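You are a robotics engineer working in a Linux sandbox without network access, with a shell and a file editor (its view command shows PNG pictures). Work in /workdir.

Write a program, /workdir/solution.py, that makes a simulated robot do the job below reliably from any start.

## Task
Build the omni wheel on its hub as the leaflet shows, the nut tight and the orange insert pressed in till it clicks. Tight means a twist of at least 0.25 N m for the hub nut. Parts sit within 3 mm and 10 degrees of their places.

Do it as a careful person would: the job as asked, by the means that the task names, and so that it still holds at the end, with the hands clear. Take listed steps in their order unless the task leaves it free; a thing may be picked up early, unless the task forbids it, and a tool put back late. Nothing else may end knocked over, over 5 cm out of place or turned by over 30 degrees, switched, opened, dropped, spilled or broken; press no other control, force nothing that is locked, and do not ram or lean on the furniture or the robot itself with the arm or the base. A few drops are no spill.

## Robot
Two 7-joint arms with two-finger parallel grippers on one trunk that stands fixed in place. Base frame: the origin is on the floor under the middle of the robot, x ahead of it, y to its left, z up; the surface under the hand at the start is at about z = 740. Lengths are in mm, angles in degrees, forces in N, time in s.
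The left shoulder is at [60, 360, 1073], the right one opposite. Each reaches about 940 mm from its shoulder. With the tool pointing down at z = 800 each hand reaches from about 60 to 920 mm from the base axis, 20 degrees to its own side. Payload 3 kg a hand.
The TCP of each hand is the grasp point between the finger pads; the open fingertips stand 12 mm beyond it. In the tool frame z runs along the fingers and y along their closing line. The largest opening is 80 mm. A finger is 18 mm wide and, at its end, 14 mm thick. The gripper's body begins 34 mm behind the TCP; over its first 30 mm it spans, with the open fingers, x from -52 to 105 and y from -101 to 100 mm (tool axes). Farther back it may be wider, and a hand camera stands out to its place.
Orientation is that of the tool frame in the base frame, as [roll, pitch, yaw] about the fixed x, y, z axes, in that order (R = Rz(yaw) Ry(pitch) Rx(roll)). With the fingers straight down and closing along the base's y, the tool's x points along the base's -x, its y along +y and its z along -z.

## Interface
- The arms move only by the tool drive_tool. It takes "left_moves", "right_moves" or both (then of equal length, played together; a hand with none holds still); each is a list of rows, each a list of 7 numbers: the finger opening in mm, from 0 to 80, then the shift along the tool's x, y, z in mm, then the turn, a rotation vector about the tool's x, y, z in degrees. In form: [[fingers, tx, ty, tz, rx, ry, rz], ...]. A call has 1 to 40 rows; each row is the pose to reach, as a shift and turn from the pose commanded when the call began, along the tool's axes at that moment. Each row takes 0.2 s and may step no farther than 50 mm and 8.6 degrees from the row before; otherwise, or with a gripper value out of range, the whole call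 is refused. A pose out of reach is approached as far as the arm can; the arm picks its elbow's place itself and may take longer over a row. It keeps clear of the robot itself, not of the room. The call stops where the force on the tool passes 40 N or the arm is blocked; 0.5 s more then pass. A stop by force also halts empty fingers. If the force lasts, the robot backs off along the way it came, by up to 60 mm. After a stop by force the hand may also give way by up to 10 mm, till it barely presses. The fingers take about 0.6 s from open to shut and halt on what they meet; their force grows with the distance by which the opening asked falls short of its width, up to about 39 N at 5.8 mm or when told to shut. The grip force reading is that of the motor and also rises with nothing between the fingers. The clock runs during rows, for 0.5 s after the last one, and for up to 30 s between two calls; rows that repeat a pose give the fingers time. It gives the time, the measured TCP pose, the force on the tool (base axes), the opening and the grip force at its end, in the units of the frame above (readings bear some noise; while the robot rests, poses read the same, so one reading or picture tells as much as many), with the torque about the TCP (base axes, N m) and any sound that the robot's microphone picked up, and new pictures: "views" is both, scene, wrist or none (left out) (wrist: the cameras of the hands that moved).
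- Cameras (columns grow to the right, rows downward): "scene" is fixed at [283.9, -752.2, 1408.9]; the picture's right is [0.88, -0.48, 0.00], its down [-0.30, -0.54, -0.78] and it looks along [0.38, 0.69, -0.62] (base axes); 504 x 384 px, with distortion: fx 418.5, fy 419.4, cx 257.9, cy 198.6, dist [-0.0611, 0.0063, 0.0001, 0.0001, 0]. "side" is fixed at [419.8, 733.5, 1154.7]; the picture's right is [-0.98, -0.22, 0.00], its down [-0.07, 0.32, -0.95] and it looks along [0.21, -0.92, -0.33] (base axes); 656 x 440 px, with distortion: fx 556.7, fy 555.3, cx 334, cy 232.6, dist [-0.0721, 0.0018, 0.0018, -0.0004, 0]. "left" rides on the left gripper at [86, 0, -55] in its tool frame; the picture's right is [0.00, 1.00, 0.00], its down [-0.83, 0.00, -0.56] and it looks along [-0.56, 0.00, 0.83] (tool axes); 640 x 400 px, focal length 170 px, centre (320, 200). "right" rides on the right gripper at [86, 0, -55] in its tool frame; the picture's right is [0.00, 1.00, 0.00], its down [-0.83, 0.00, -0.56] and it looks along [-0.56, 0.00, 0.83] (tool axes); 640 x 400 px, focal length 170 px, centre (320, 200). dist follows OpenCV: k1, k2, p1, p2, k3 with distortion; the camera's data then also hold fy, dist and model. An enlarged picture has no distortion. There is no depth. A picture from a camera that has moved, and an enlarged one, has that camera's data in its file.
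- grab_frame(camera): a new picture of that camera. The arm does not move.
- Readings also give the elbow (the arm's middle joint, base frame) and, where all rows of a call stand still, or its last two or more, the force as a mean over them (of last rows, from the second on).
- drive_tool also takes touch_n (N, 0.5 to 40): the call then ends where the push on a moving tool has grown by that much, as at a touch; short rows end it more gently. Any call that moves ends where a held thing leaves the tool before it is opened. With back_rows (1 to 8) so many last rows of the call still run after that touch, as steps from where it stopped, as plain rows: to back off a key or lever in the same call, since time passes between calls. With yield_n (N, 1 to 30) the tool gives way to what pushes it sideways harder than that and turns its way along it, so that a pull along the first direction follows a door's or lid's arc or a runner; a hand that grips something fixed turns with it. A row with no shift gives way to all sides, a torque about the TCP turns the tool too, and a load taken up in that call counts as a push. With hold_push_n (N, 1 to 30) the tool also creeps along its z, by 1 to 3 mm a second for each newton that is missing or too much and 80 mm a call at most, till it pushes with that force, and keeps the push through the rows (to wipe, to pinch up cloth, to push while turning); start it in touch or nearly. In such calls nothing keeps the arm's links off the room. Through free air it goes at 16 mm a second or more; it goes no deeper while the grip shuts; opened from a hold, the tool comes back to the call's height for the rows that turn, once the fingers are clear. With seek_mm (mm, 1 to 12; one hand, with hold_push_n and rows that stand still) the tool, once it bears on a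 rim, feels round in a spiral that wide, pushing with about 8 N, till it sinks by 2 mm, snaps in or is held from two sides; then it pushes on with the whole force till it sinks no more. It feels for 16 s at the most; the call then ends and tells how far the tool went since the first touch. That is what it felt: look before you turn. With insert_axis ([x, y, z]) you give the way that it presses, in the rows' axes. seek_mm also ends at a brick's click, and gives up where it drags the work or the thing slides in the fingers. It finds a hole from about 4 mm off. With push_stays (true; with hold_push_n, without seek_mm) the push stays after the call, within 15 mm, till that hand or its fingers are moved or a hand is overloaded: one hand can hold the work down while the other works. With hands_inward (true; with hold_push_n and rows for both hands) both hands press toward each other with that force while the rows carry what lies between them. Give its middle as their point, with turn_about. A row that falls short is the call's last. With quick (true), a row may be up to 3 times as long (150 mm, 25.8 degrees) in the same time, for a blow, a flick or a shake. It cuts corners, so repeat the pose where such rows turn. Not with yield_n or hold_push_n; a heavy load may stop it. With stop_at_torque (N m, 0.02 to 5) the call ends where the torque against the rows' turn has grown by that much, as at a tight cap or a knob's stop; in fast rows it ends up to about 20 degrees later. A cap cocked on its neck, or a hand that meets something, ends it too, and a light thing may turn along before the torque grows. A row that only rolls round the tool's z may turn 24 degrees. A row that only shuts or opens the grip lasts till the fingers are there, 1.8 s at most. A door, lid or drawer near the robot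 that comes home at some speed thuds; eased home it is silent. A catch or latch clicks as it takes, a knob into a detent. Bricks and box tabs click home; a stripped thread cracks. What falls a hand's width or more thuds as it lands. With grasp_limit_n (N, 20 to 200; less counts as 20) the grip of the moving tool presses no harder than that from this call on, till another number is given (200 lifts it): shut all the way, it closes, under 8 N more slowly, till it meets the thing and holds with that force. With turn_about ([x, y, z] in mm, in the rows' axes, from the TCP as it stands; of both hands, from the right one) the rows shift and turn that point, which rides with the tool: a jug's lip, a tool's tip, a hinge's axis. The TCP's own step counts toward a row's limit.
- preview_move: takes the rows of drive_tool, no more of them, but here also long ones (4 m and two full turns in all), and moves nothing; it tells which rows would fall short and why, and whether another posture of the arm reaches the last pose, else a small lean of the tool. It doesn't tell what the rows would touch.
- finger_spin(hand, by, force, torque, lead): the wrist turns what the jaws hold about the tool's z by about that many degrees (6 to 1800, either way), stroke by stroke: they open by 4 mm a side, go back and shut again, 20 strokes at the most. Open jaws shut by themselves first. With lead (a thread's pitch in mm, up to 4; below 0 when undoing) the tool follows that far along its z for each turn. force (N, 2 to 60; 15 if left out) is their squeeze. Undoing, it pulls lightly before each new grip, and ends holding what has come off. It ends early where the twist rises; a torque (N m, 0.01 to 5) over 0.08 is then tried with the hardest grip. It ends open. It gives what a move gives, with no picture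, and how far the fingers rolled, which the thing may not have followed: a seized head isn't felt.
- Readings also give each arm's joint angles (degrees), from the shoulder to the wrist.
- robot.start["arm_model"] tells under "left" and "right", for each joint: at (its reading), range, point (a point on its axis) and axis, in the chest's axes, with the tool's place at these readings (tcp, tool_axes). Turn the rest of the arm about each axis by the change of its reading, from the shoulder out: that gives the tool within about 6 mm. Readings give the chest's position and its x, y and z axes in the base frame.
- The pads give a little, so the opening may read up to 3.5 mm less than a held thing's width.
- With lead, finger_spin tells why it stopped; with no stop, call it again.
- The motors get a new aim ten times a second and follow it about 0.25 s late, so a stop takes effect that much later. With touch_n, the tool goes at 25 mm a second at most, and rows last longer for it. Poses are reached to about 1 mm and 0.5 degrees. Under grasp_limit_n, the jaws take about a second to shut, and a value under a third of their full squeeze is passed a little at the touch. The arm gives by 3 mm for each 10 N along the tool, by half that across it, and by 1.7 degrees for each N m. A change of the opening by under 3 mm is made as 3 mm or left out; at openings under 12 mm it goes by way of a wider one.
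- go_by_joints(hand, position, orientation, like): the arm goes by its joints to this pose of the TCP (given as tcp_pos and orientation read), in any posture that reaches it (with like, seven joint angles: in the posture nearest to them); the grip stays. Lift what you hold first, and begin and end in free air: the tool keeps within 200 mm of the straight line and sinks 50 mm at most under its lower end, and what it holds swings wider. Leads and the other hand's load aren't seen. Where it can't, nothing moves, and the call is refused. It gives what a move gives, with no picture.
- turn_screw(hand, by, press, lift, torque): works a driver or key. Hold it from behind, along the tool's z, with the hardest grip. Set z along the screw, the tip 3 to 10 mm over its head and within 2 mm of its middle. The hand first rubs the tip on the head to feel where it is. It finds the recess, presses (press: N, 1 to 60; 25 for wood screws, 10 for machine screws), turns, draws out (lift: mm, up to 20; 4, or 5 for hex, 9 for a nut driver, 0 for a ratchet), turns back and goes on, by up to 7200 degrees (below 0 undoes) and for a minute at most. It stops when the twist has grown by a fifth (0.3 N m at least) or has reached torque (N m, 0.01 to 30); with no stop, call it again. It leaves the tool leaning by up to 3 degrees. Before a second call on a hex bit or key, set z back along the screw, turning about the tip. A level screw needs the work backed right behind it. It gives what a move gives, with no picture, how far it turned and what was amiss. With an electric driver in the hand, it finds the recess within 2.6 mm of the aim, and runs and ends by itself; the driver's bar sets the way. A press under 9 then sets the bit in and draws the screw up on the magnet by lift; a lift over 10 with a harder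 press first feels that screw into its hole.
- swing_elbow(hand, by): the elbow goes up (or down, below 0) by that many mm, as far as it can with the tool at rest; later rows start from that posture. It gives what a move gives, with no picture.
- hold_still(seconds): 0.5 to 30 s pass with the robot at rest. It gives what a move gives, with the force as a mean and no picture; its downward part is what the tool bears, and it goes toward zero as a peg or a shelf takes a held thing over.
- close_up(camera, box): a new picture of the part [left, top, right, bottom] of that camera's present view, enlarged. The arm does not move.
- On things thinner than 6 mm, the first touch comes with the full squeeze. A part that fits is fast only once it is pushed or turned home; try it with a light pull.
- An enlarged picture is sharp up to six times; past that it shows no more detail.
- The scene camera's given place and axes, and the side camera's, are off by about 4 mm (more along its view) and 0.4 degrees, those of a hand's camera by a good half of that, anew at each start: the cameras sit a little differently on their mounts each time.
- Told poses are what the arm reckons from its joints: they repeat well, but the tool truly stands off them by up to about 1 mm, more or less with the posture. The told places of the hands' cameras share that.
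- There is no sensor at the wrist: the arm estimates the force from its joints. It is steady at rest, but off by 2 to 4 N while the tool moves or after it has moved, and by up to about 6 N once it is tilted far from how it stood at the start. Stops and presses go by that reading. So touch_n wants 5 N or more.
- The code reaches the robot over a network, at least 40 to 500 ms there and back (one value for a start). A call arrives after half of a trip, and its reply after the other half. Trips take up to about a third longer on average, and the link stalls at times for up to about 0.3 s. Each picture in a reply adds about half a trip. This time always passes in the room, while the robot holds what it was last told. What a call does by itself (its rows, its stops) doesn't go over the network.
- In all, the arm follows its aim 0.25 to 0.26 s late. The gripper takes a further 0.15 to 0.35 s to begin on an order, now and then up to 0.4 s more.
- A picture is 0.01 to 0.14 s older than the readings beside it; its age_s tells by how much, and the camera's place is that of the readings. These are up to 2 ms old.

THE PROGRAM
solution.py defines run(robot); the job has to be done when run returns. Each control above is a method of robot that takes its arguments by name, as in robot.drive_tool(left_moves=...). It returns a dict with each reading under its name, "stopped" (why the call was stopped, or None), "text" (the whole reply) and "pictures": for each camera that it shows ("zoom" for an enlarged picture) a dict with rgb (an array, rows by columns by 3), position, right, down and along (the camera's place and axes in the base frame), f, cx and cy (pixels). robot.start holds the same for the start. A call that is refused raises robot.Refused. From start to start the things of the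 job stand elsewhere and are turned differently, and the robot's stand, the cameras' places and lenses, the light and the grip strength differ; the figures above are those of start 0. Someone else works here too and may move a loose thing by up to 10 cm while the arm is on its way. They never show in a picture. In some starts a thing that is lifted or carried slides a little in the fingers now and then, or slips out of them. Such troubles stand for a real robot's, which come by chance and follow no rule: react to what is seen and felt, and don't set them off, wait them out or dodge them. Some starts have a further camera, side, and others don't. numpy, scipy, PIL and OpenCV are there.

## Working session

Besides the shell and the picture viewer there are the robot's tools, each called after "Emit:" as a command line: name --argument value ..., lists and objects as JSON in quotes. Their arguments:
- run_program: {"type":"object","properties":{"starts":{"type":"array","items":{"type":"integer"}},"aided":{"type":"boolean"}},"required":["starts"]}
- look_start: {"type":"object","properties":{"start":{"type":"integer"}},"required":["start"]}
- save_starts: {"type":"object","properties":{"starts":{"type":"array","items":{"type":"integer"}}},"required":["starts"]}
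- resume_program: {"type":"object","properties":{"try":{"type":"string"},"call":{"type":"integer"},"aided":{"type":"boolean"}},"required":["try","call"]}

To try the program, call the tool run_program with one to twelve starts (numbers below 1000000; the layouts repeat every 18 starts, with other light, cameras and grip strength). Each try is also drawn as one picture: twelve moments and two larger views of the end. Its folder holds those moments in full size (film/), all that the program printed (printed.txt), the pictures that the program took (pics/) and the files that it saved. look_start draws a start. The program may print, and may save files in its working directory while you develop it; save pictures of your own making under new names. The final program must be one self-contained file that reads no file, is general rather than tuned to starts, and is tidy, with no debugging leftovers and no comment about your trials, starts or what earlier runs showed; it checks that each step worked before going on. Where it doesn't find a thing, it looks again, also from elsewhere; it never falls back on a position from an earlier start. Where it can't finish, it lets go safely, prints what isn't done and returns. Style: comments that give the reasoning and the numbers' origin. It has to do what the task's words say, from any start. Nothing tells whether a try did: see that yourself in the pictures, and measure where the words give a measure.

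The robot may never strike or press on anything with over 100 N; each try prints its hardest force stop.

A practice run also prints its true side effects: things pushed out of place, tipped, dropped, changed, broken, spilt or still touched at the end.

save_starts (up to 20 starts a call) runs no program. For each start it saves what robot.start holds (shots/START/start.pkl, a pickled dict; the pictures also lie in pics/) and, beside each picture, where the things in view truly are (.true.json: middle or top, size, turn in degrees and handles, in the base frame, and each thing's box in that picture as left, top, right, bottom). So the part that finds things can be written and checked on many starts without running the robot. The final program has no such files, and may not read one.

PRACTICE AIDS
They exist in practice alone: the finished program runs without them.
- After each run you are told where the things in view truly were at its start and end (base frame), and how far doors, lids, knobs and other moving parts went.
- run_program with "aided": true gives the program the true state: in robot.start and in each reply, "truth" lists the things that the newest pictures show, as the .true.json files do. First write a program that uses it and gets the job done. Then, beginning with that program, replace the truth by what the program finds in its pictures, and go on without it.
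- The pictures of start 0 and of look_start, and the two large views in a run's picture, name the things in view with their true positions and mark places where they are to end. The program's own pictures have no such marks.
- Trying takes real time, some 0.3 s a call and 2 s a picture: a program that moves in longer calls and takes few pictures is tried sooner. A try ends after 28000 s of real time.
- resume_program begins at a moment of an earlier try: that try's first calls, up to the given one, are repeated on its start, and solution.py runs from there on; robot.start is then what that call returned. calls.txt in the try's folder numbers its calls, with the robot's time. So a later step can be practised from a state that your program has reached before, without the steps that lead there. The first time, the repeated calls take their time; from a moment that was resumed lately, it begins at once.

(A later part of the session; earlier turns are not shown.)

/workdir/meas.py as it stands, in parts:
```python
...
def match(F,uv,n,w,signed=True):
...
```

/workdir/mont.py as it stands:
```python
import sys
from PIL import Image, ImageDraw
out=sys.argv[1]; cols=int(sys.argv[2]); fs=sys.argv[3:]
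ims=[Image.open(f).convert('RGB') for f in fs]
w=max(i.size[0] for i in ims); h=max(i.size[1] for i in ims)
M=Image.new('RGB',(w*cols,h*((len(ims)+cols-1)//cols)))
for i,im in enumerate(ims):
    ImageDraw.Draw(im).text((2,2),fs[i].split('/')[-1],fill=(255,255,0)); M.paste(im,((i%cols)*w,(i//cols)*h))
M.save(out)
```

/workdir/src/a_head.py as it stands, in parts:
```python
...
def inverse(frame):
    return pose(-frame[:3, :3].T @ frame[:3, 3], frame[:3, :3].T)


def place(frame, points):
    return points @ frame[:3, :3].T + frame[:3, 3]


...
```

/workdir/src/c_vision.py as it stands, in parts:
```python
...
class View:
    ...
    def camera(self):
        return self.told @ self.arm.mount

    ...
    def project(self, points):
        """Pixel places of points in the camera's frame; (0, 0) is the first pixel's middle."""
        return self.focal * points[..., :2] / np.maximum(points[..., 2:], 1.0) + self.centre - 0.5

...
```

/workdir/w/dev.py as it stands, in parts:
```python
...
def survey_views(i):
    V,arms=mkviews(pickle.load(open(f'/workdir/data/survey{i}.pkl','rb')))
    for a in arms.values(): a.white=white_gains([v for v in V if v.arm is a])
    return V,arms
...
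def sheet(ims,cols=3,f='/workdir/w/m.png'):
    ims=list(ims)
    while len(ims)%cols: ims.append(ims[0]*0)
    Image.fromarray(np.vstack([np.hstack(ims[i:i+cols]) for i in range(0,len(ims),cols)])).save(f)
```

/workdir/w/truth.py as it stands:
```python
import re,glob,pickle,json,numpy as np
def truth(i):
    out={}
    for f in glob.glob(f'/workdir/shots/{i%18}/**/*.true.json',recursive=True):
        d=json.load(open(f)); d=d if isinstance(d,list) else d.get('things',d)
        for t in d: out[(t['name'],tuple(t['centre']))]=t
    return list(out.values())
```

```bash
cd /workdir; cat > w/t_j.py <<'EOF'
import sys,ast,re
def load(run):
    out=[]
    for line in open(f'/workdir/runs/{run}/joints.txt'):
        m=re.match(r'(\d+) (\w+) ([\d.]+) ?(.*)',line)
        if m.group(4):
            t=ast.literal_eval(m.group(4).replace(') (','),('))
            if isinstance(t[0],tuple): t=t[0]
            out.append((int(m.group(1)),m.group(2),float(m.group(3)),*t))
    return out
if __name__=='__main__':
    for run in sys.argv[1:]:
        prev=None
        rows=load(run)
        print(run,'max |J3|',max(abs(r[5][2]) for r in rows),'max|J1|',max(abs(r[5][0]) for r in rows),'max|J5|',max(abs(r[5][4]) for r in rows))
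        n=0
        for i,r in enumerate(rows):
            if abs(r[5][2])>45 and (prev is None or abs(prev[5][2]-r[5][2])>8):
                if n<8:
                    if n==0:
                        for q in rows[max(0,i-3):i]: print('    ',q[0],q[3],q[4],q[5])
                    print('  ',r[0],r[3],r[4],r[5])
                n+=1
            prev=r
EOF
python w/t_j.py 019_start1 019_start2 019_start3 019_start4 019_start5 019_start10; python - <<'EOF'
import pickle
d=pickle.load(open('/workdir/shots/3/start.pkl','rb'))
print(d['arm_model']['right']['range']); print(d['right_joint angles'], d['right_elbow'])
EOF
```

```text
019_start1 max |J3| 46.3 max|J1| 45.3 max|J5| 40.9
     472 [766.7, 384.8, 970.2] [180.0, 0.0, -179.7] [-18.2, 35.2, 20.7, 85.2, -13.4, 62.1, 5.7]
     474 [597.6, 385.8, 969.9] [-179.9, -0.1, 179.9] [-25.6, 6.3, 23.1, 127.3, -3.3, 47.1, -0.5]
     476 [427.7, 384.4, 969.3] [-179.9, -0.1, 179.9] [-24.1, -23.9, 21.6, 158.4, 12.3, 44.7, -13.1]
   478 [450.6, 109.4, 969.7] [179.6, 0.4, -179.9] [-13.3, -8.4, 46.3, 141.8, 7.9, 44.2, 27.1]
019_start2 max |J3| 146.3 max|J1| 145.6 max|J5| 66.8
     120 [644.6, -66.5, 786.1] [-179.7, 3.8, -149.6] [14.8, 56.8, 28.4, 81.4, -36.3, 49.2, 86.4]
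     121 [644.6, -66.5, 786.0] [-179.7, 3.8, -149.6] [14.8, 56.7, 28.5, 81.4, -36.3, 49.2, 86.4]
     122 [643.5, -66.1, 821.3] [-179.8, 3.7, -149.5] [13.9, 52.8, 29.5, 83.1, -34.6, 51.4, 85.7]
   125 [483.7, -109.4, 814.5] [179.9, 0.3, 106.5] [3.3, 50.5, 49.0, 105.1, -50.5, 48.9, 4.5]
   141 [400.9, 479.8, 1051.1] [179.7, 0.0, -180.0] [-145.6, 48.8, 131.5, 150.6, -37.0, 70.9, 11.7]
   184 [689.3, -40.7, 884.7] [-179.9, -0.4, -134.7] [-122.8, -54.4, 143.0, 73.1, 33.7, 63.3, 62.1]
   211 [715.7, 4.2, 831.4] [179.9, 0.1, 59.5] [-123.8, -61.7, 138.0, 72.3, 42.3, 61.3, -110.9]
   226 [529.1, 205.4, 815.6] [179.6, -0.1, 134.8] [-97.3, -39.9, 120.6, 133.5, 58.6, 39.8, -66.4]
   249 [638.5, -39.3, 832.4] [-179.9, 0.2, 179.8] [-103.0, -64.4, 121.9, 85.7, 58.7, 63.5, 5.9]
   282 [673.8, 266.6, 814.5] [179.7, -8.0, 100.3] [-131.3, -44.7, 139.0, 107.5, 30.1, 43.5, -87.0]
   290 [666.0, -50.3, 861.2] [-179.8, -3.0, -133.6] [-110.4, -63.3, 124.8, 76.1, 55.5, 68.8, 55.1]
019_start3 max |J3| 130.3 max|J1| 164.1 max|J5| 108.8
     54 [479.4, -123.7, 755.7] [-180.0, -12.0, -44.8] [5.1, 56.6, 44.1, 106.5, -71.6, 34.2, -131.3]
     55 [479.6, -123.7, 755.2] [-180.0, -12.0, -44.8] [5.1, 56.6, 44.0, 106.5, -71.6, 34.2, -131.3]
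     56 [477.2, -120.9, 790.2] [-180.0, -12.0, -44.8] [2.6, 52.4, 47.1, 109.6, -68.4, 35.6, -132.9]
   57 [426.1, 279.8, 966.1] [177.8, 3.5, 104.9] [-119.9, 34.1, 127.4, 158.4, -35.1, 45.7, -37.8]
   143 [478.4, -125.3, 816.5] [179.8, -0.1, 45.0] [4.6, 52.1, 50.1, 103.0, -51.5, 50.7, -55.7]
   173 [736.4, 37.3, 810.2] [179.8, 3.8, 29.9] [-4.0, 68.7, 47.7, 66.8, -45.7, 65.2, -106.9]
   303 [725.1, -154.4, 864.1] [-172.1, -9.4, -30.5] [153.6, -51.2, -129.0, 98.9, -57.9, 44.7, -99.5]
   304 [815.4, -67.1, 816.6] [-179.9, -16.2, 10.2] [163.9, -94.4, -95.0, 63.2, -101.9, 70.7, -140.6]
   320 [428.0, -155.2, 969.9] [179.7, 0.1, -179.8] [114.0, -76.1, -75.9, 143.1, -70.6, 86.9, 78.1]
   322 [597.3, -155.6, 969.6] [-179.8, -0.2, 179.8] [129.3, -74.0, -85.1, 113.6, -73.4, 88.3, 63.5]
   324 [767.3, -154.7, 970.0] [-179.9, 0.1, 179.9] [153.5, -75.3, -94.1, 70.7, -74.9, 91.1, 43.9]
019_start4 max |J3| 48.9 max|J1| 63.6 max|J5| 57.9
     52 [658.5, 59.6, 865.7] [176.6, 8.4, 145.3] [1.4, 36.3, 27.3, 105.7, -30.5, 35.8, 12.4]
     53 [659.7, 101.0, 875.2] [-170.7, 3.3, -131.6] [9.5, 29.8, 14.1, 111.7, -13.5, 30.1, 80.5]
     55 [673.1, 136.6, 874.9] [170.4, 3.4, 87.9] [-17.4, 36.5, 39.1, 110.3, -37.9, 35.1, -47.5]
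   57 [428.3, 154.8, 971.3] [180.0, -0.2, 180.0] [-18.9, -19.3, 48.9, 148.7, 20.3, 46.3, 14.0]
   224 [400.9, -480.8, 1049.8] [-179.8, -0.1, -179.9] [31.5, -46.5, -46.5, 151.0, -34.5, 69.0, 9.3]
   404 [400.1, -480.7, 1049.7] [-180.0, 0.1, 179.9] [32.7, -47.8, -47.6, 151.1, -35.7, 69.7, 10.4]
019_start5 max |J3| 144.2 max|J1| 145.1 max|J5| 60.1
     83 [645.1, 35.6, 786.5] [179.7, 4.2, 149.7] [-2.2, 50.1, 34.1, 99.2, -41.8, 39.5, 23.7]
     84 [645.1, 35.6, 786.4] [179.7, 4.2, 149.8] [-2.2, 50.1, 34.1, 99.2, -41.8, 39.4, 23.7]
     85 [644.2, 37.0, 822.3] [179.7, 4.2, 149.7] [-5.0, 46.6, 37.7, 100.8, -40.7, 42.4, 23.1]
   88 [629.8, 153.2, 822.3] [-179.8, 0.0, 96.8] [-25.5, 44.8, 47.7, 111.4, -46.7, 45.6, -34.1]
   128 [490.1, -81.3, 814.4] [180.0, -0.1, 57.1] [-2.8, 51.1, 52.6, 108.2, -54.2, 49.9, -44.6]
   140 [677.7, 38.9, 875.8] [170.7, 3.3, 80.7] [-14.7, 49.1, 49.5, 98.0, -50.3, 45.9, -42.9]
   142 [426.8, 154.4, 969.9] [-179.7, 0.3, -180.0] [-30.5, -25.9, 60.9, 148.5, 30.7, 48.6, 6.5]
   144 [597.8, 155.2, 968.6] [179.6, 0.0, 179.9] [-100.6, -23.4, 118.1, 118.5, 25.6, 53.0, 3.4]
   146 [767.0, 155.5, 969.8] [-179.9, 0.0, 180.0] [-132.3, -50.2, 131.7, 73.6, 37.2, 71.9, -1.2]
   150 [597.4, 384.4, 970.8] [-180.0, 0.1, 180.0] [-112.9, -17.3, 108.5, 126.7, 21.7, 49.7, -18.0]
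   152 [427.8, 384.4, 971.1] [179.9, -0.3, -179.8] [-53.9, -34.7, 52.7, 156.4, 34.8, 52.3, -29.7]
019_start10 max |J3| 140.5 max|J1| 146.6 max|J5| 83.9
     54 [455.9, -128.6, 759.2] [-179.6, -24.1, 15.7] [56.8, 33.6, -25.0, 151.8, -11.1, -26.0, -146.5]
     55 [455.9, -128.6, 759.3] [-179.6, -24.1, 15.7] [56.8, 33.6, -25.0, 151.8, -11.1, -26.0, -146.5]
     56 [449.0, -130.8, 794.1] [-179.6, -24.1, 15.7] [60.3, 25.9, -28.5, 155.7, -10.6, -22.1, -148.4]
   57 [411.5, -395.3, 989.1] [-176.9, 4.8, -132.5] [121.8, 48.8, -125.7, 159.9, 49.1, 58.8, -89.8]
   72 [712.4, -103.4, 816.8] [179.9, -0.3, -107.0] [60.0, 61.2, -51.0, 86.0, 52.3, 59.0, -77.7]
   83 [584.5, -45.4, 815.2] [-179.9, 0.0, 135.2] [87.3, 60.4, -63.1, 108.1, 65.8, 58.2, 38.3]
   103 [398.7, -479.5, 1049.9] [180.0, 0.2, 179.9] [111.8, 45.8, -135.2, 151.6, 33.1, 68.1, -47.0]
   143 [491.8, -124.2, 851.7] [-180.0, 0.1, -31.4] [77.2, 20.0, -45.7, 137.7, 28.3, 31.2, -140.1]
   160 [400.2, -480.9, 1048.1] [179.8, 0.0, 179.9] [107.4, 48.2, -131.7, 151.0, 36.5, 70.1, -49.9]
   183 [677.6, -286.7, 814.1] [179.8, 0.0, -142.6] [50.4, 47.8, -47.0, 107.5, 48.0, 47.0, -60.0]
   201 [399.9, -480.5, 1052.0] [179.9, -0.2, 179.7] [113.0, 44.4, -136.4, 151.1, 31.4, 67.9, -45.6]
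[[-164.0, 164.0], [-99.0, 99.0], [-164.0, 164.0], [6.0, 174.0], [-164.0, 164.0], [-33.0, 179.0], [-209.0, 119.0]]
[5.1, -1.5, 3.6, 115.8, 0.1, 65.7, 8.6] [134.0, -348.2, 1390.9]
```

```bash
cd /workdir; sed -n 225,236p runs/019_start4/log.txt | cut -c1-200; grep -E "^(42[2-9]) " runs/019_start4/joints.txt | cut -c1-200; sed -n 56,66p runs/019_start10/log.txt | cut -c1-200; grep -E "^(12[0-9]) " runs/019_start10/joints.txt | cut -c1-200; grep -E "^(4[5-9]|50) " runs/019_start4/joints.txt | cut -c1-200; sed -n 9,12p runs/019_start4/log.txt;  sed -n 248,252p runs/019_start4/log.txt | cut -c1-200; grep -E "^(45[8-9]|46[0-4]) " runs/019_start4/joints.txt | cut -c1-200
```

```text
[ 421  819.7] PICK roller left c0.8 w30 o37.0 [522.36 433.85 748.75] h38.5 t4.1 -> [664.1  154.47 795.67] lean [-2.48  3.22] [ 0. -0.] yaw -52 -60
[ 423  824.5]    fit roller 1.00 [521.65 433.09 749.09] h36.6 t0.1 d[-1.05 -0.16  0.26][-0.09 -4.05 -1.87]
[ 425  827.8]    aligned [0.2  0.08 0.49][ 0.3 -0.2 -0. ]
[ 427  831.4]    ! drive_tool stopped in row 2 (left hand): the force on the tool passed its limit at 40 N (the readings are from after the stop); the commanded pose is now the measured one None [-2.2
[ 427  831.4]    got w29.0 held [-0.86  0.   16.3 ]
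[ 429  835.2]    fit roller 0.87 [664.41 150.61 815.39] h-150.0 t0.2 d[ 2.13  1.68 -0.09][ 0.   -0.21  0.18]
[ 429  835.2]    held [-2.53 -2.13 16.4 ] [ 0.16 -0.16 89.82]
[ 430  835.2]    fit white plate 0.54 [687.98 109.83 773.24] h29.6 t0.0 d[-1.29  1.1   0.27][ 0.01 -0.04 -0.03]
[ 432  838.2]    aligned [-0.14  0.04  1.01][0.15 0.2  0.11]
[ 432  838.2]    from [663.1 157.9 820.3]
[ 433  840.6]    lowered by 10.9 f5: [663.  157.7 810. ]
[ 436  844.5]    fit roller 0.99 [662.16 154.6  791.82] h-150.9 t0.1 d[ 0.33  0.02 -0.63][-0.   -0.12 -0.49]
422 drive_tool 824.5 ([525.2, 436.6, 813.9], [-175.8, -0.1, 128.2], [3.9, 18.0, -12.2, 139.7, 12.8, 26.9, -71.3], 37.7, 0.0, [-3.1, -1.1, -1.6])
424 drive_tool 826.0 ([522.0, 432.1, 799.8], [179.7, 0.0, 126.5], [5.3, 19.4, -12.0, 142.7, 12.0, 18.4, -71.0], 37.7, 0.1, [-2.5, 0.2, -0.7])
425 drive_tool 827.8 ([521.6, 433.3, 779.0], [-179.7, 0.2, 126.6], [2.9, 22.9, -9.6, 141.5, 14.3, 16.6, -73.0], 37.7, 0.1, [-2.0, -0.5, -1.2])
426 drive_tool 830.0 ([521.5, 433.1, 763.6], [179.9, -0.1, 126.6], [2.3, 25.5, -8.6, 141.0, 14.9, 14.2, -73.3], 37.7, 0.0, [-2.0, 0.6, 0.1])
427 drive_tool 831.4 ([521.9, 434.3, 765.4], [179.6, -0.1, 126.6], [2.5, 25.2, -8.9, 141.1, 14.7, 14.1, -73.2], 29.0, 38.9, [-2.2, 0.6, -1.2])
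428 drive_tool 835.2 ([665.0, 153.8, 831.8], [179.9, -0.2, 119.8], [24.9, 34.7, -6.4, 106.8, 5.4, 38.9, -44.7], 29.0, 39.0, [-2.5, 0.9, -0.3])
[ 119  301.6] PICK roller left c1.0 w30 o37.0 [575.12 150.14 749.3 ] h163.1 t0.0 -> [695.74 -16.31 773.9 ] lean [ 0. -0.] [ 2.01 -3.46] yaw -107 30
[ 121  306.1]    fit roller 1.00 [574.8  149.73 749.56] h162.1 t0.0 d[0.19 0.49 0.26][ 0.    0.03 -1.  ]
[ 125  312.5]    aligned [-0.34  0.32  0.66][-0.1 -0.   0. ]
[ 127  316.6]    ! drive_tool stopped in row 2 (left hand): the force on the tool passed its limit at 40 N (the readings are from after the stop); the commanded pose is now the measured one None [-1.8
[ 127  316.6]    got w28.8 held [-0.31  0.   15.04]
[ 130  323.7]    fit roller 0.87 [697.46 -18.06 795.13] h-60.0 t4.1 d[ 1.5  -0.26 -0.27][ 0.   -0.15  0.13]
[ 130  323.7]    held [-0.05 -1.5  15.32] [ 0.12 -0.12 89.87]
[ 131  323.7]    fit bottom plate 0.82 [740.3    8.11 773.15] h30.1 t0.1 d[-0.9  -1.24 -0.05][-0.03  0.05 -0.07]
[ 136  331.6]    aligned [-0.15 -0.25  0.13][ 0.21  0.   -0.38]
[ 136  331.6]    from [694.1 -17.2 798. ]
[ 137  334.4]    lowered by 11.5 f5: [694.4 -17.  786.7]
120 drive_tool 306.1 ([575.4, 150.2, 814.4], [179.9, 0.0, 73.1], [-22.0, 36.0, 42.5, 122.9, -41.8, 36.5, -56.7], 37.8, 0.0, [-0.5, 1.0, -0.9])
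122 drive_tool 308.3 ([574.8, 149.7, 799.6], [-180.0, 0.0, 72.1], [-20.6, 37.8, 40.8, 122.3, -43.6, 35.5, -56.5], 37.8, 0.0, [-1.8, 1.1, -1.2])
123 drive_tool 310.0 ([575.7, 149.4, 780.2], [179.9, 0.0, 72.1], [-18.8, 40.1, 38.4, 121.3, -45.7, 34.0, -55.1], 37.8, 0.0, [-1.5, 1.6, 0.0])
124 drive_tool 311.3 ([573.7, 150.0, 780.4], [179.9, 0.0, 72.1], [-18.8, 39.9, 38.4, 121.7, -45.7, 33.8, -55.0], 37.8, 0.1, [-0.8, 0.9, -0.8])
125 drive_tool 312.5 ([575.0, 149.3, 779.3], [179.9, 0.0, 72.1], [-18.7, 40.2, 38.3, 121.3, -45.8, 33.9, -55.1], 37.8, 0.1, [-1.6, 0.8, -0.9])
126 drive_tool 314.9 ([575.0, 149.6, 764.1], [179.9, 0.0, 72.1], [-17.3, 42.0, 36.5, 120.5, -47.3, 32.7, -54.1], 37.8, 0.1, [-0.7, -0.2, -0.8])
127 drive_tool 316.6 ([574.9, 150.1, 764.6], [-179.5, 0.3, 72.1], [-17.7, 42.1, 36.9, 120.4, -46.6, 33.3, -54.9], 28.8, 36.5, [-1.8, 0.1, -1.5])
128 drive_tool 322.5 ([694.3, -16.5, 816.8], [-179.9, 4.1, -150.0], [21.5, 51.9, 12.9, 79.2, -18.2, 48.9, 71.3], 28.8, 35.9, [-0.3, 1.1, -0.9])
129 drive_tool 323.7 ([695.7, -17.3, 810.4], [-179.9, 4.1, -150.1], [21.7, 52.9, 12.7, 78.4, -18.3, 48.6, 71.2], 28.8, 36.4, [-1.5, 2.4, -1.8])
45 drive_tool 114.4 ([658.2, -9.5, 823.2], [-179.9, -8.1, 7.1], [-3.8, 54.8, 44.6, 91.6, -55.3, 50.3, -109.7], 36.8, 0.0, [-2.0, 1.3, -1.7])
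47 drive_tool 115.9 ([654.6, -10.2, 807.3], [179.7, -7.8, 7.1], [-3.4, 56.0, 43.7, 91.8, -56.0, 48.7, -109.0], 36.8, 0.1, [-2.6, -0.8, -1.7])
48 drive_tool 117.7 ([655.6, -9.7, 787.1], [-179.9, -8.1, 7.6], [-2.0, 57.9, 41.9, 90.6, -57.2, 47.7, -107.8], 36.8, 0.0, [-1.9, -0.1, -0.7])
49 drive_tool 119.9 ([658.1, -9.1, 771.7], [-179.9, -8.1, 7.0], [-1.2, 59.7, 40.9, 89.4, -57.9, 46.8, -108.3], 36.8, 0.0, [-1.7, 0.3, -1.2])
50 drive_tool 121.7 ([658.0, -9.1, 771.6], [-179.9, -8.1, 7.0], [-1.2, 59.7, 40.9, 89.4, -57.9, 46.8, -108.3], 0.0, 30.3, [-1.7, 0.1, -1.1])
[  44   90.5] PICK roller left c0.9 w30 o37.0 [661.8   -9.21 757.76] h97.2 t0.0 -> [734.4  135.4  773.67] lean [ 1.   -7.94] [-2.    3.46] yaw -173 -150
[  46  114.4]    fit roller 1.00 [659.69  -9.39 757.07] h97.3 t0.4 d[ 0.09  2.11 -0.69][0.   0.44 0.05]
[  48  117.7]    aligned [ 0.12 -0.21  0.09][ 0.15  0.1  -0.35]
[  50  121.7] TROUBLE the fingers closed to 0.0 mm on the roller
[ 457  876.8] PICK roller left c7.3 w30 o37.0 [788.28 393.05 749.25] h106.6 t0.0 -> [715.32  64.64 795.67] lean [ 0. -0.] [ 0. -0.] yaw 17 -60
[ 460  886.0]    fit roller 1.00 [788.36 393.11 749.31] h108.6 t0.2 d[ 0.03 -0.09  0.07][-0.   -0.17  2.  ]
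[ 462  889.3]    aligned [-0.1   0.17 -0.09][ 0.   -0.   -0.32]
[ 463  891.5]    ! drive_tool stopped in row 7 (left hand): the force on the tool changed by as much as was asked; the commanded pose now lies on the row's line, as far along as the tool got None [-2.
[ 463  891.5] TROUBLE the hand met something on its way down to the roller
458 drive_tool 883.2 ([776.3, 324.2, 836.5], [179.8, 0.0, 149.5], [12.9, 47.0, -12.6, 84.6, 11.9, 49.7, -34.0], 37.7, 0.0, [-2.2, -1.4, -1.4])
459 drive_tool 886.0 ([789.2, 393.1, 814.1], [180.0, -0.2, -163.9], [12.3, 53.0, -19.7, 79.1, 20.2, 51.5, 3.3], 37.7, 0.1, [-3.1, -0.3, -0.7])
461 drive_tool 887.4 ([788.7, 393.3, 800.7], [180.0, 0.0, -161.5], [12.2, 54.4, -19.7, 78.9, 20.9, 50.3, 5.2], 37.7, 0.0, [-2.3, 0.6, -0.8])
462 drive_tool 889.3 ([788.4, 393.3, 779.8], [-180.0, 0.0, -161.1], [11.8, 56.6, -19.1, 78.2, 21.3, 48.8, 5.5], 37.7, 0.1, [-2.5, -0.1, 0.0])
463 drive_tool 891.5 ([787.8, 392.4, 768.0], [-180.0, 0.0, -161.5], [12.8, 58.1, -20.3, 77.7, 23.2, 48.3, 4.3], 37.7, 0.1, [-2.2, -0.5, -0.6])
464 drive_tool 893.0 ([787.2, 393.4, 784.6], [-179.9, -0.1, -161.5], [13.0, 56.2, -20.6, 78.7, 22.8, 49.3, 4.3], 37.7, 0.2, [-2.3, -0.4, 0.2])
```

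```bash
cd /workdir; ls runs/019_start4/pics | awk -F_ '$1>=505' | grep png | head -20; grep -n close_up runs/019_start4/calls.txt | tail -5; python mont.py w/m.png 2 $(ls runs/019_start4/pics/*zoom.png | tail -1) shots/4/pics/000_left.png shots/4/pics/000_scene.png $(ls runs/019_start4/film/* | tail -1)
```

```text
509_zoom.png
439:439 850.6 s close_up
445:445 863.5 s close_up
446:446 864.0 s close_up
456:456 877.0 s close_up
460:460 886.2 s close_up
```

View /workdir/w/m.png

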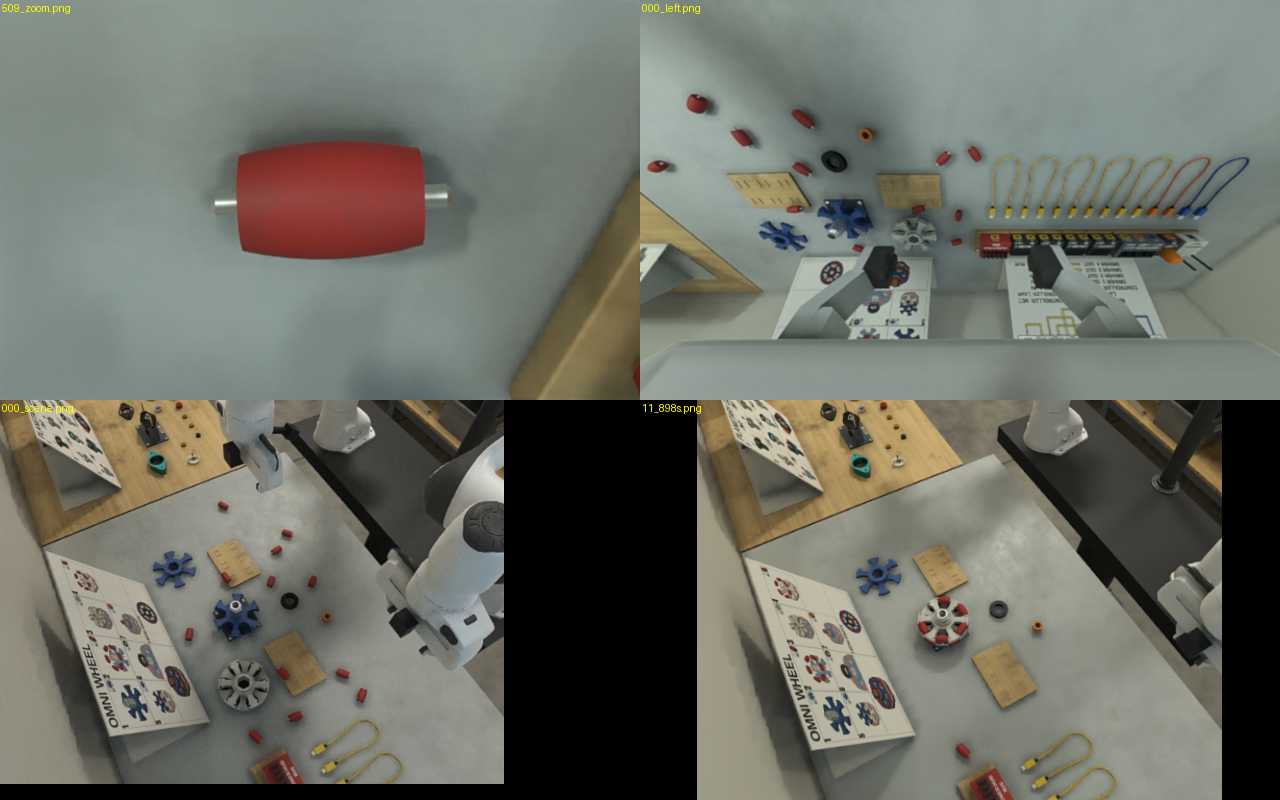

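```bash
cd /workdir; cat w/dev.py | head -60; python - <<'EOF'
import json,glob,collections
c=collections.Counter()
for f in glob.glob('/workdir/shots/*/pics/*.true.json'):
    for t in json.load(open(f))['things']: c[t['name']]+=1
print(c)
EOF
```

```text
import sys,pickle,glob,time; sys.path[:0]=['/workdir','/workdir/w']
src=''.join(open(f).read() for f in sorted(glob.glob('/workdir/src/*.py')))
open('/workdir/w/sol.py','w').write(src)
from sol import *
from truth import truth
from PIL import Image
np.set_printoptions(precision=2,suppress=True,linewidth=170)
class FA:
    def __init__(s,side): s.side=side; s.mount=np.eye(4); s.white=np.ones(3)
def mkviews(D,arms=None):
    arms=arms or {s:FA(s) for s in('left','right')}; V=[]
    for d in D:
        a=arms[d['side']]; a.pose=d['tool']; a.width=d['width']; V.append(View(d['pic'],a))
    return V,arms
def survey_views(i):
    V,arms=mkviews(pickle.load(open(f'/workdir/data/survey{i}.pkl','rb')))
    for a in arms.values(): a.white=white_gains([v for v in V if v.arm is a])
    return V,arms
def draw(view,items,im=None):
    im=view.rgb.copy() if im is None else im
    for shape,frame in items:
        tc=inverse(view.camera)@frame; P,_,_=shape.edges(inverse(tc)[:3,3]); ok=view.shows(place(frame,P))
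        for u,o in zip(view.project(place(tc,P)),ok): cv2.circle(im,(int(round(u[0]*4)),int(round(u[1]*4))),4,(0,255,0) if o else (255,0,255),-1,cv2.LINE_AA,2)
    return im
def sheet(ims,cols=3,f='/workdir/w/m.png'):
    ims=list(ims)
    while len(ims)%cols: ims.append(ims[0]*0)
    Image.fromarray(np.vstack([np.hstack(ims[i:i+cols]) for i in range(0,len(ims),cols)])).save(f)
Counter({'red roller': 864, 'white middle plate': 72, 'blue top plate': 72, 'hub nut': 72, 'orange hub insert': 72})
```

```bash
cd /workdir/w; cat > t_box.py <<'EOF'
from dev import *
V,arms=survey_views(4)
L=[v for v in V if v.arm.side=='left']
for v in L: print(v.camera[:3,3])
# plane sweep over the wiring board's near end
lo,hi=np.array([720.,420]),np.array([900.,640])
near=sorted(L,key=lambda v:np.linalg.norm(v.camera[:2,3]-[800,500]))[:3]
ims=[]
for z in (750,770,785,795,805,815):
    x,y=np.meshgrid(np.arange(lo[0],hi[0],.6),np.arange(lo[1],hi[1],.6),indexing='ij')
    g=np.stack([x,y,np.full_like(x,z)],-1)
    ps=[cv2.remap(v.rgb,v.project(place(inverse(v.camera),g)).astype(np.float32),None,cv2.INTER_LINEAR) for v in near[:2]]
    im=(ps[0]*.5+ps[1]*.5).astype(np.uint8); cv2.putText(im,str(z),(5,20),0,.7,(255,255,0),2); ims.append(im)
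sheet(ims,3)
EOF
python t_box.py
```

```text
[ 362.1  109.2 1024.4]
[ 532.9  108.7 1024.7]
[ 702.8  109.2 1024.8]
[ 702.9  339.1 1025.1]
[ 532.9  339.7 1024.8]
[ 363.4  338.4 1025.9]
```

View /workdir/w/m.png

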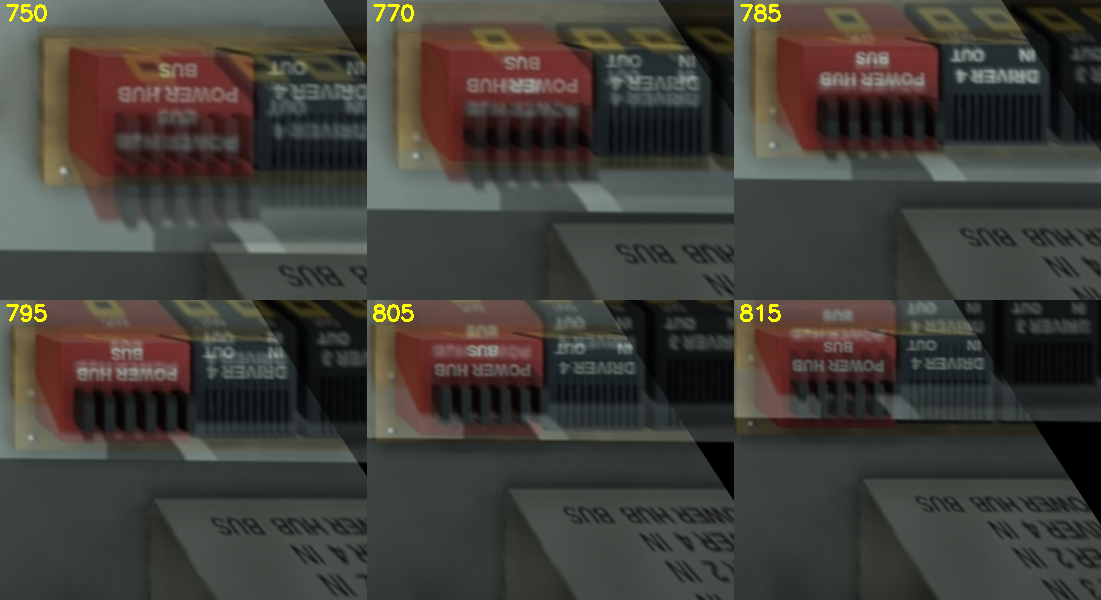

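```bash
cd /workdir; cat w/ed.py; cat w/t_plan.py; cat w/fits.py
```

```text
def sub(p, a, b, new):
    p='/workdir/src/'+p; s=open(p).read(); assert s.count(a)==1,(a,s.count(a)); i=s.index(a); j=s.index(b,i+1) if b else len(s); open(p,'w').write(s[:i]+new+s[j:])
def rep(p, a, new):
    p='/workdir/src/'+p; s=open(p).read(); assert s.count(a)==1,(a,s.count(a)); open(p,'w').write(s.replace(a,new))
from t_map import *
import sol
S={s.name:s for s in GRIPS}
class R0:
    def __init__(s,i): s.start=pickle.load(open(f'/workdir/shots/{i}/start.pkl','rb'))
def desc(p):
    ax=p.grip.held[:3,0]; return f"{p.arm.side[0]}{p.cost:.1f}"
class Sim(Builder):
    def choose(s,plans): return min(plans,key=lambda p:p.cost,default=None)
    def pick(s,plan): s.loose.remove(plan.part); plan.arm.load=plan.part; s.last=plan
    def set_down(s,arm):
        p=arm.load; print(f"[aside {p.shape.name} {p.frame[:2,3].round()} {desc(s.last)} {'' if s.last.grip.final else 'nf'}]",end=' '); p.frame=s.last.goal; s.loose.append(p); s.moved.append(p.frame); arm.load=None
    def do(s,shape,goals):
        plan=s.plan_for(shape,goals); s.pick(plan); plan.arm.load=None; s.built.append(Part(shape,plan.goal)); print((shape.name[0].upper() if shape is not ROLLER else '')+desc(plan),end=' ')
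    def seat_roller(s): s.do(ROLLER,[shifted(x,Z*3.5) for x in s.empty_seats()]); s.built[-1].frame=shifted(s.built[-1].frame,-Z*3.5)
    def mount_plate(s,shape): s.do(shape,[s.wheel@pose(Z*LEVEL[shape])])
    def mount_nut(s): s.mount_plate(NUT)
    def mount_insert(s): s.mount_plate(INSERT)
for i in map(int,sys.argv[1:]):
    t0=time.time(); wheel,parts,g=scene(i); b=Sim(R0(i)); b.wheel=wheel; b.table=740.; b.built=[Part(HUB,wheel),Part(BOTTOM_PLATE,wheel)]
    b.loose=[Part(S[n],f.copy()) for n,f in parts]
    b.ground=with_leaflet(g,15+max(p.middle[0]+p.shape.radius for p in b.loose),740.)
    print(i,end=': ')
    try:
        b.clear_around()
        while b.next_step(): pass
    except Trouble as e: print('TROUBLE',e,[ (p.shape.name,p.frame[:2,3]) for p in b.loose][:3],[s[:2,3]-wheel[:2,3] for s in b.empty_seats()])
    print('t',round(time.time()-t0))
from dev import *
def load(run):
    out=[];ims={}
    with open(f'/workdir/runs/{run}/fits.pkl','rb') as f:
        while True:
            try: d=pickle.load(f)
            except EOFError: break
            V=[]
            for v in d['views']:
                if v['jpg'] is not None: ims[v['key']]=v['jpg']
                a=FA(v['side']); a.mount=v['mount']; a.white=v['white']
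                w=View.__new__(View); w.arm=a; w.png=ims[v['key']]
                for k in('focal','centre','told','tool','width','hub'): setattr(w,k,v[k])
                V.append(w)
            d['V']=V; d['S']={s.name:s for s in [*GRIPS,BOTTOM_PLATE,HUB]}[d['shape']]; out.append(d)
    return out
def ready(d):
    for w in d['V']:
        if not hasattr(w,'rgb'): w.rgb=cv2.imdecode(w.png,1)
    return d['V']
def pic(d,k=0,frame=None):
    im=draw(ready(d)[k],[(d['S'],d['result'][0] if frame is None else frame)]); cv2.putText(im,f"{d['call']} {d['shape']} {d['result'][1]:.2f}",(5,20),0,.6,(255,255,0),2); return im
if __name__=='__main__':
    ims=[]
    for a in sys.argv[1:]:
        if '_start' in a: F=load(a); continue
        c,_,k=a.partition(':'); ds=[d for d in F if d['call']==int(c)]; ims.append(pic(ds[int(k or -1)]))
    sheet(ims,min(3,len(ims)))
```

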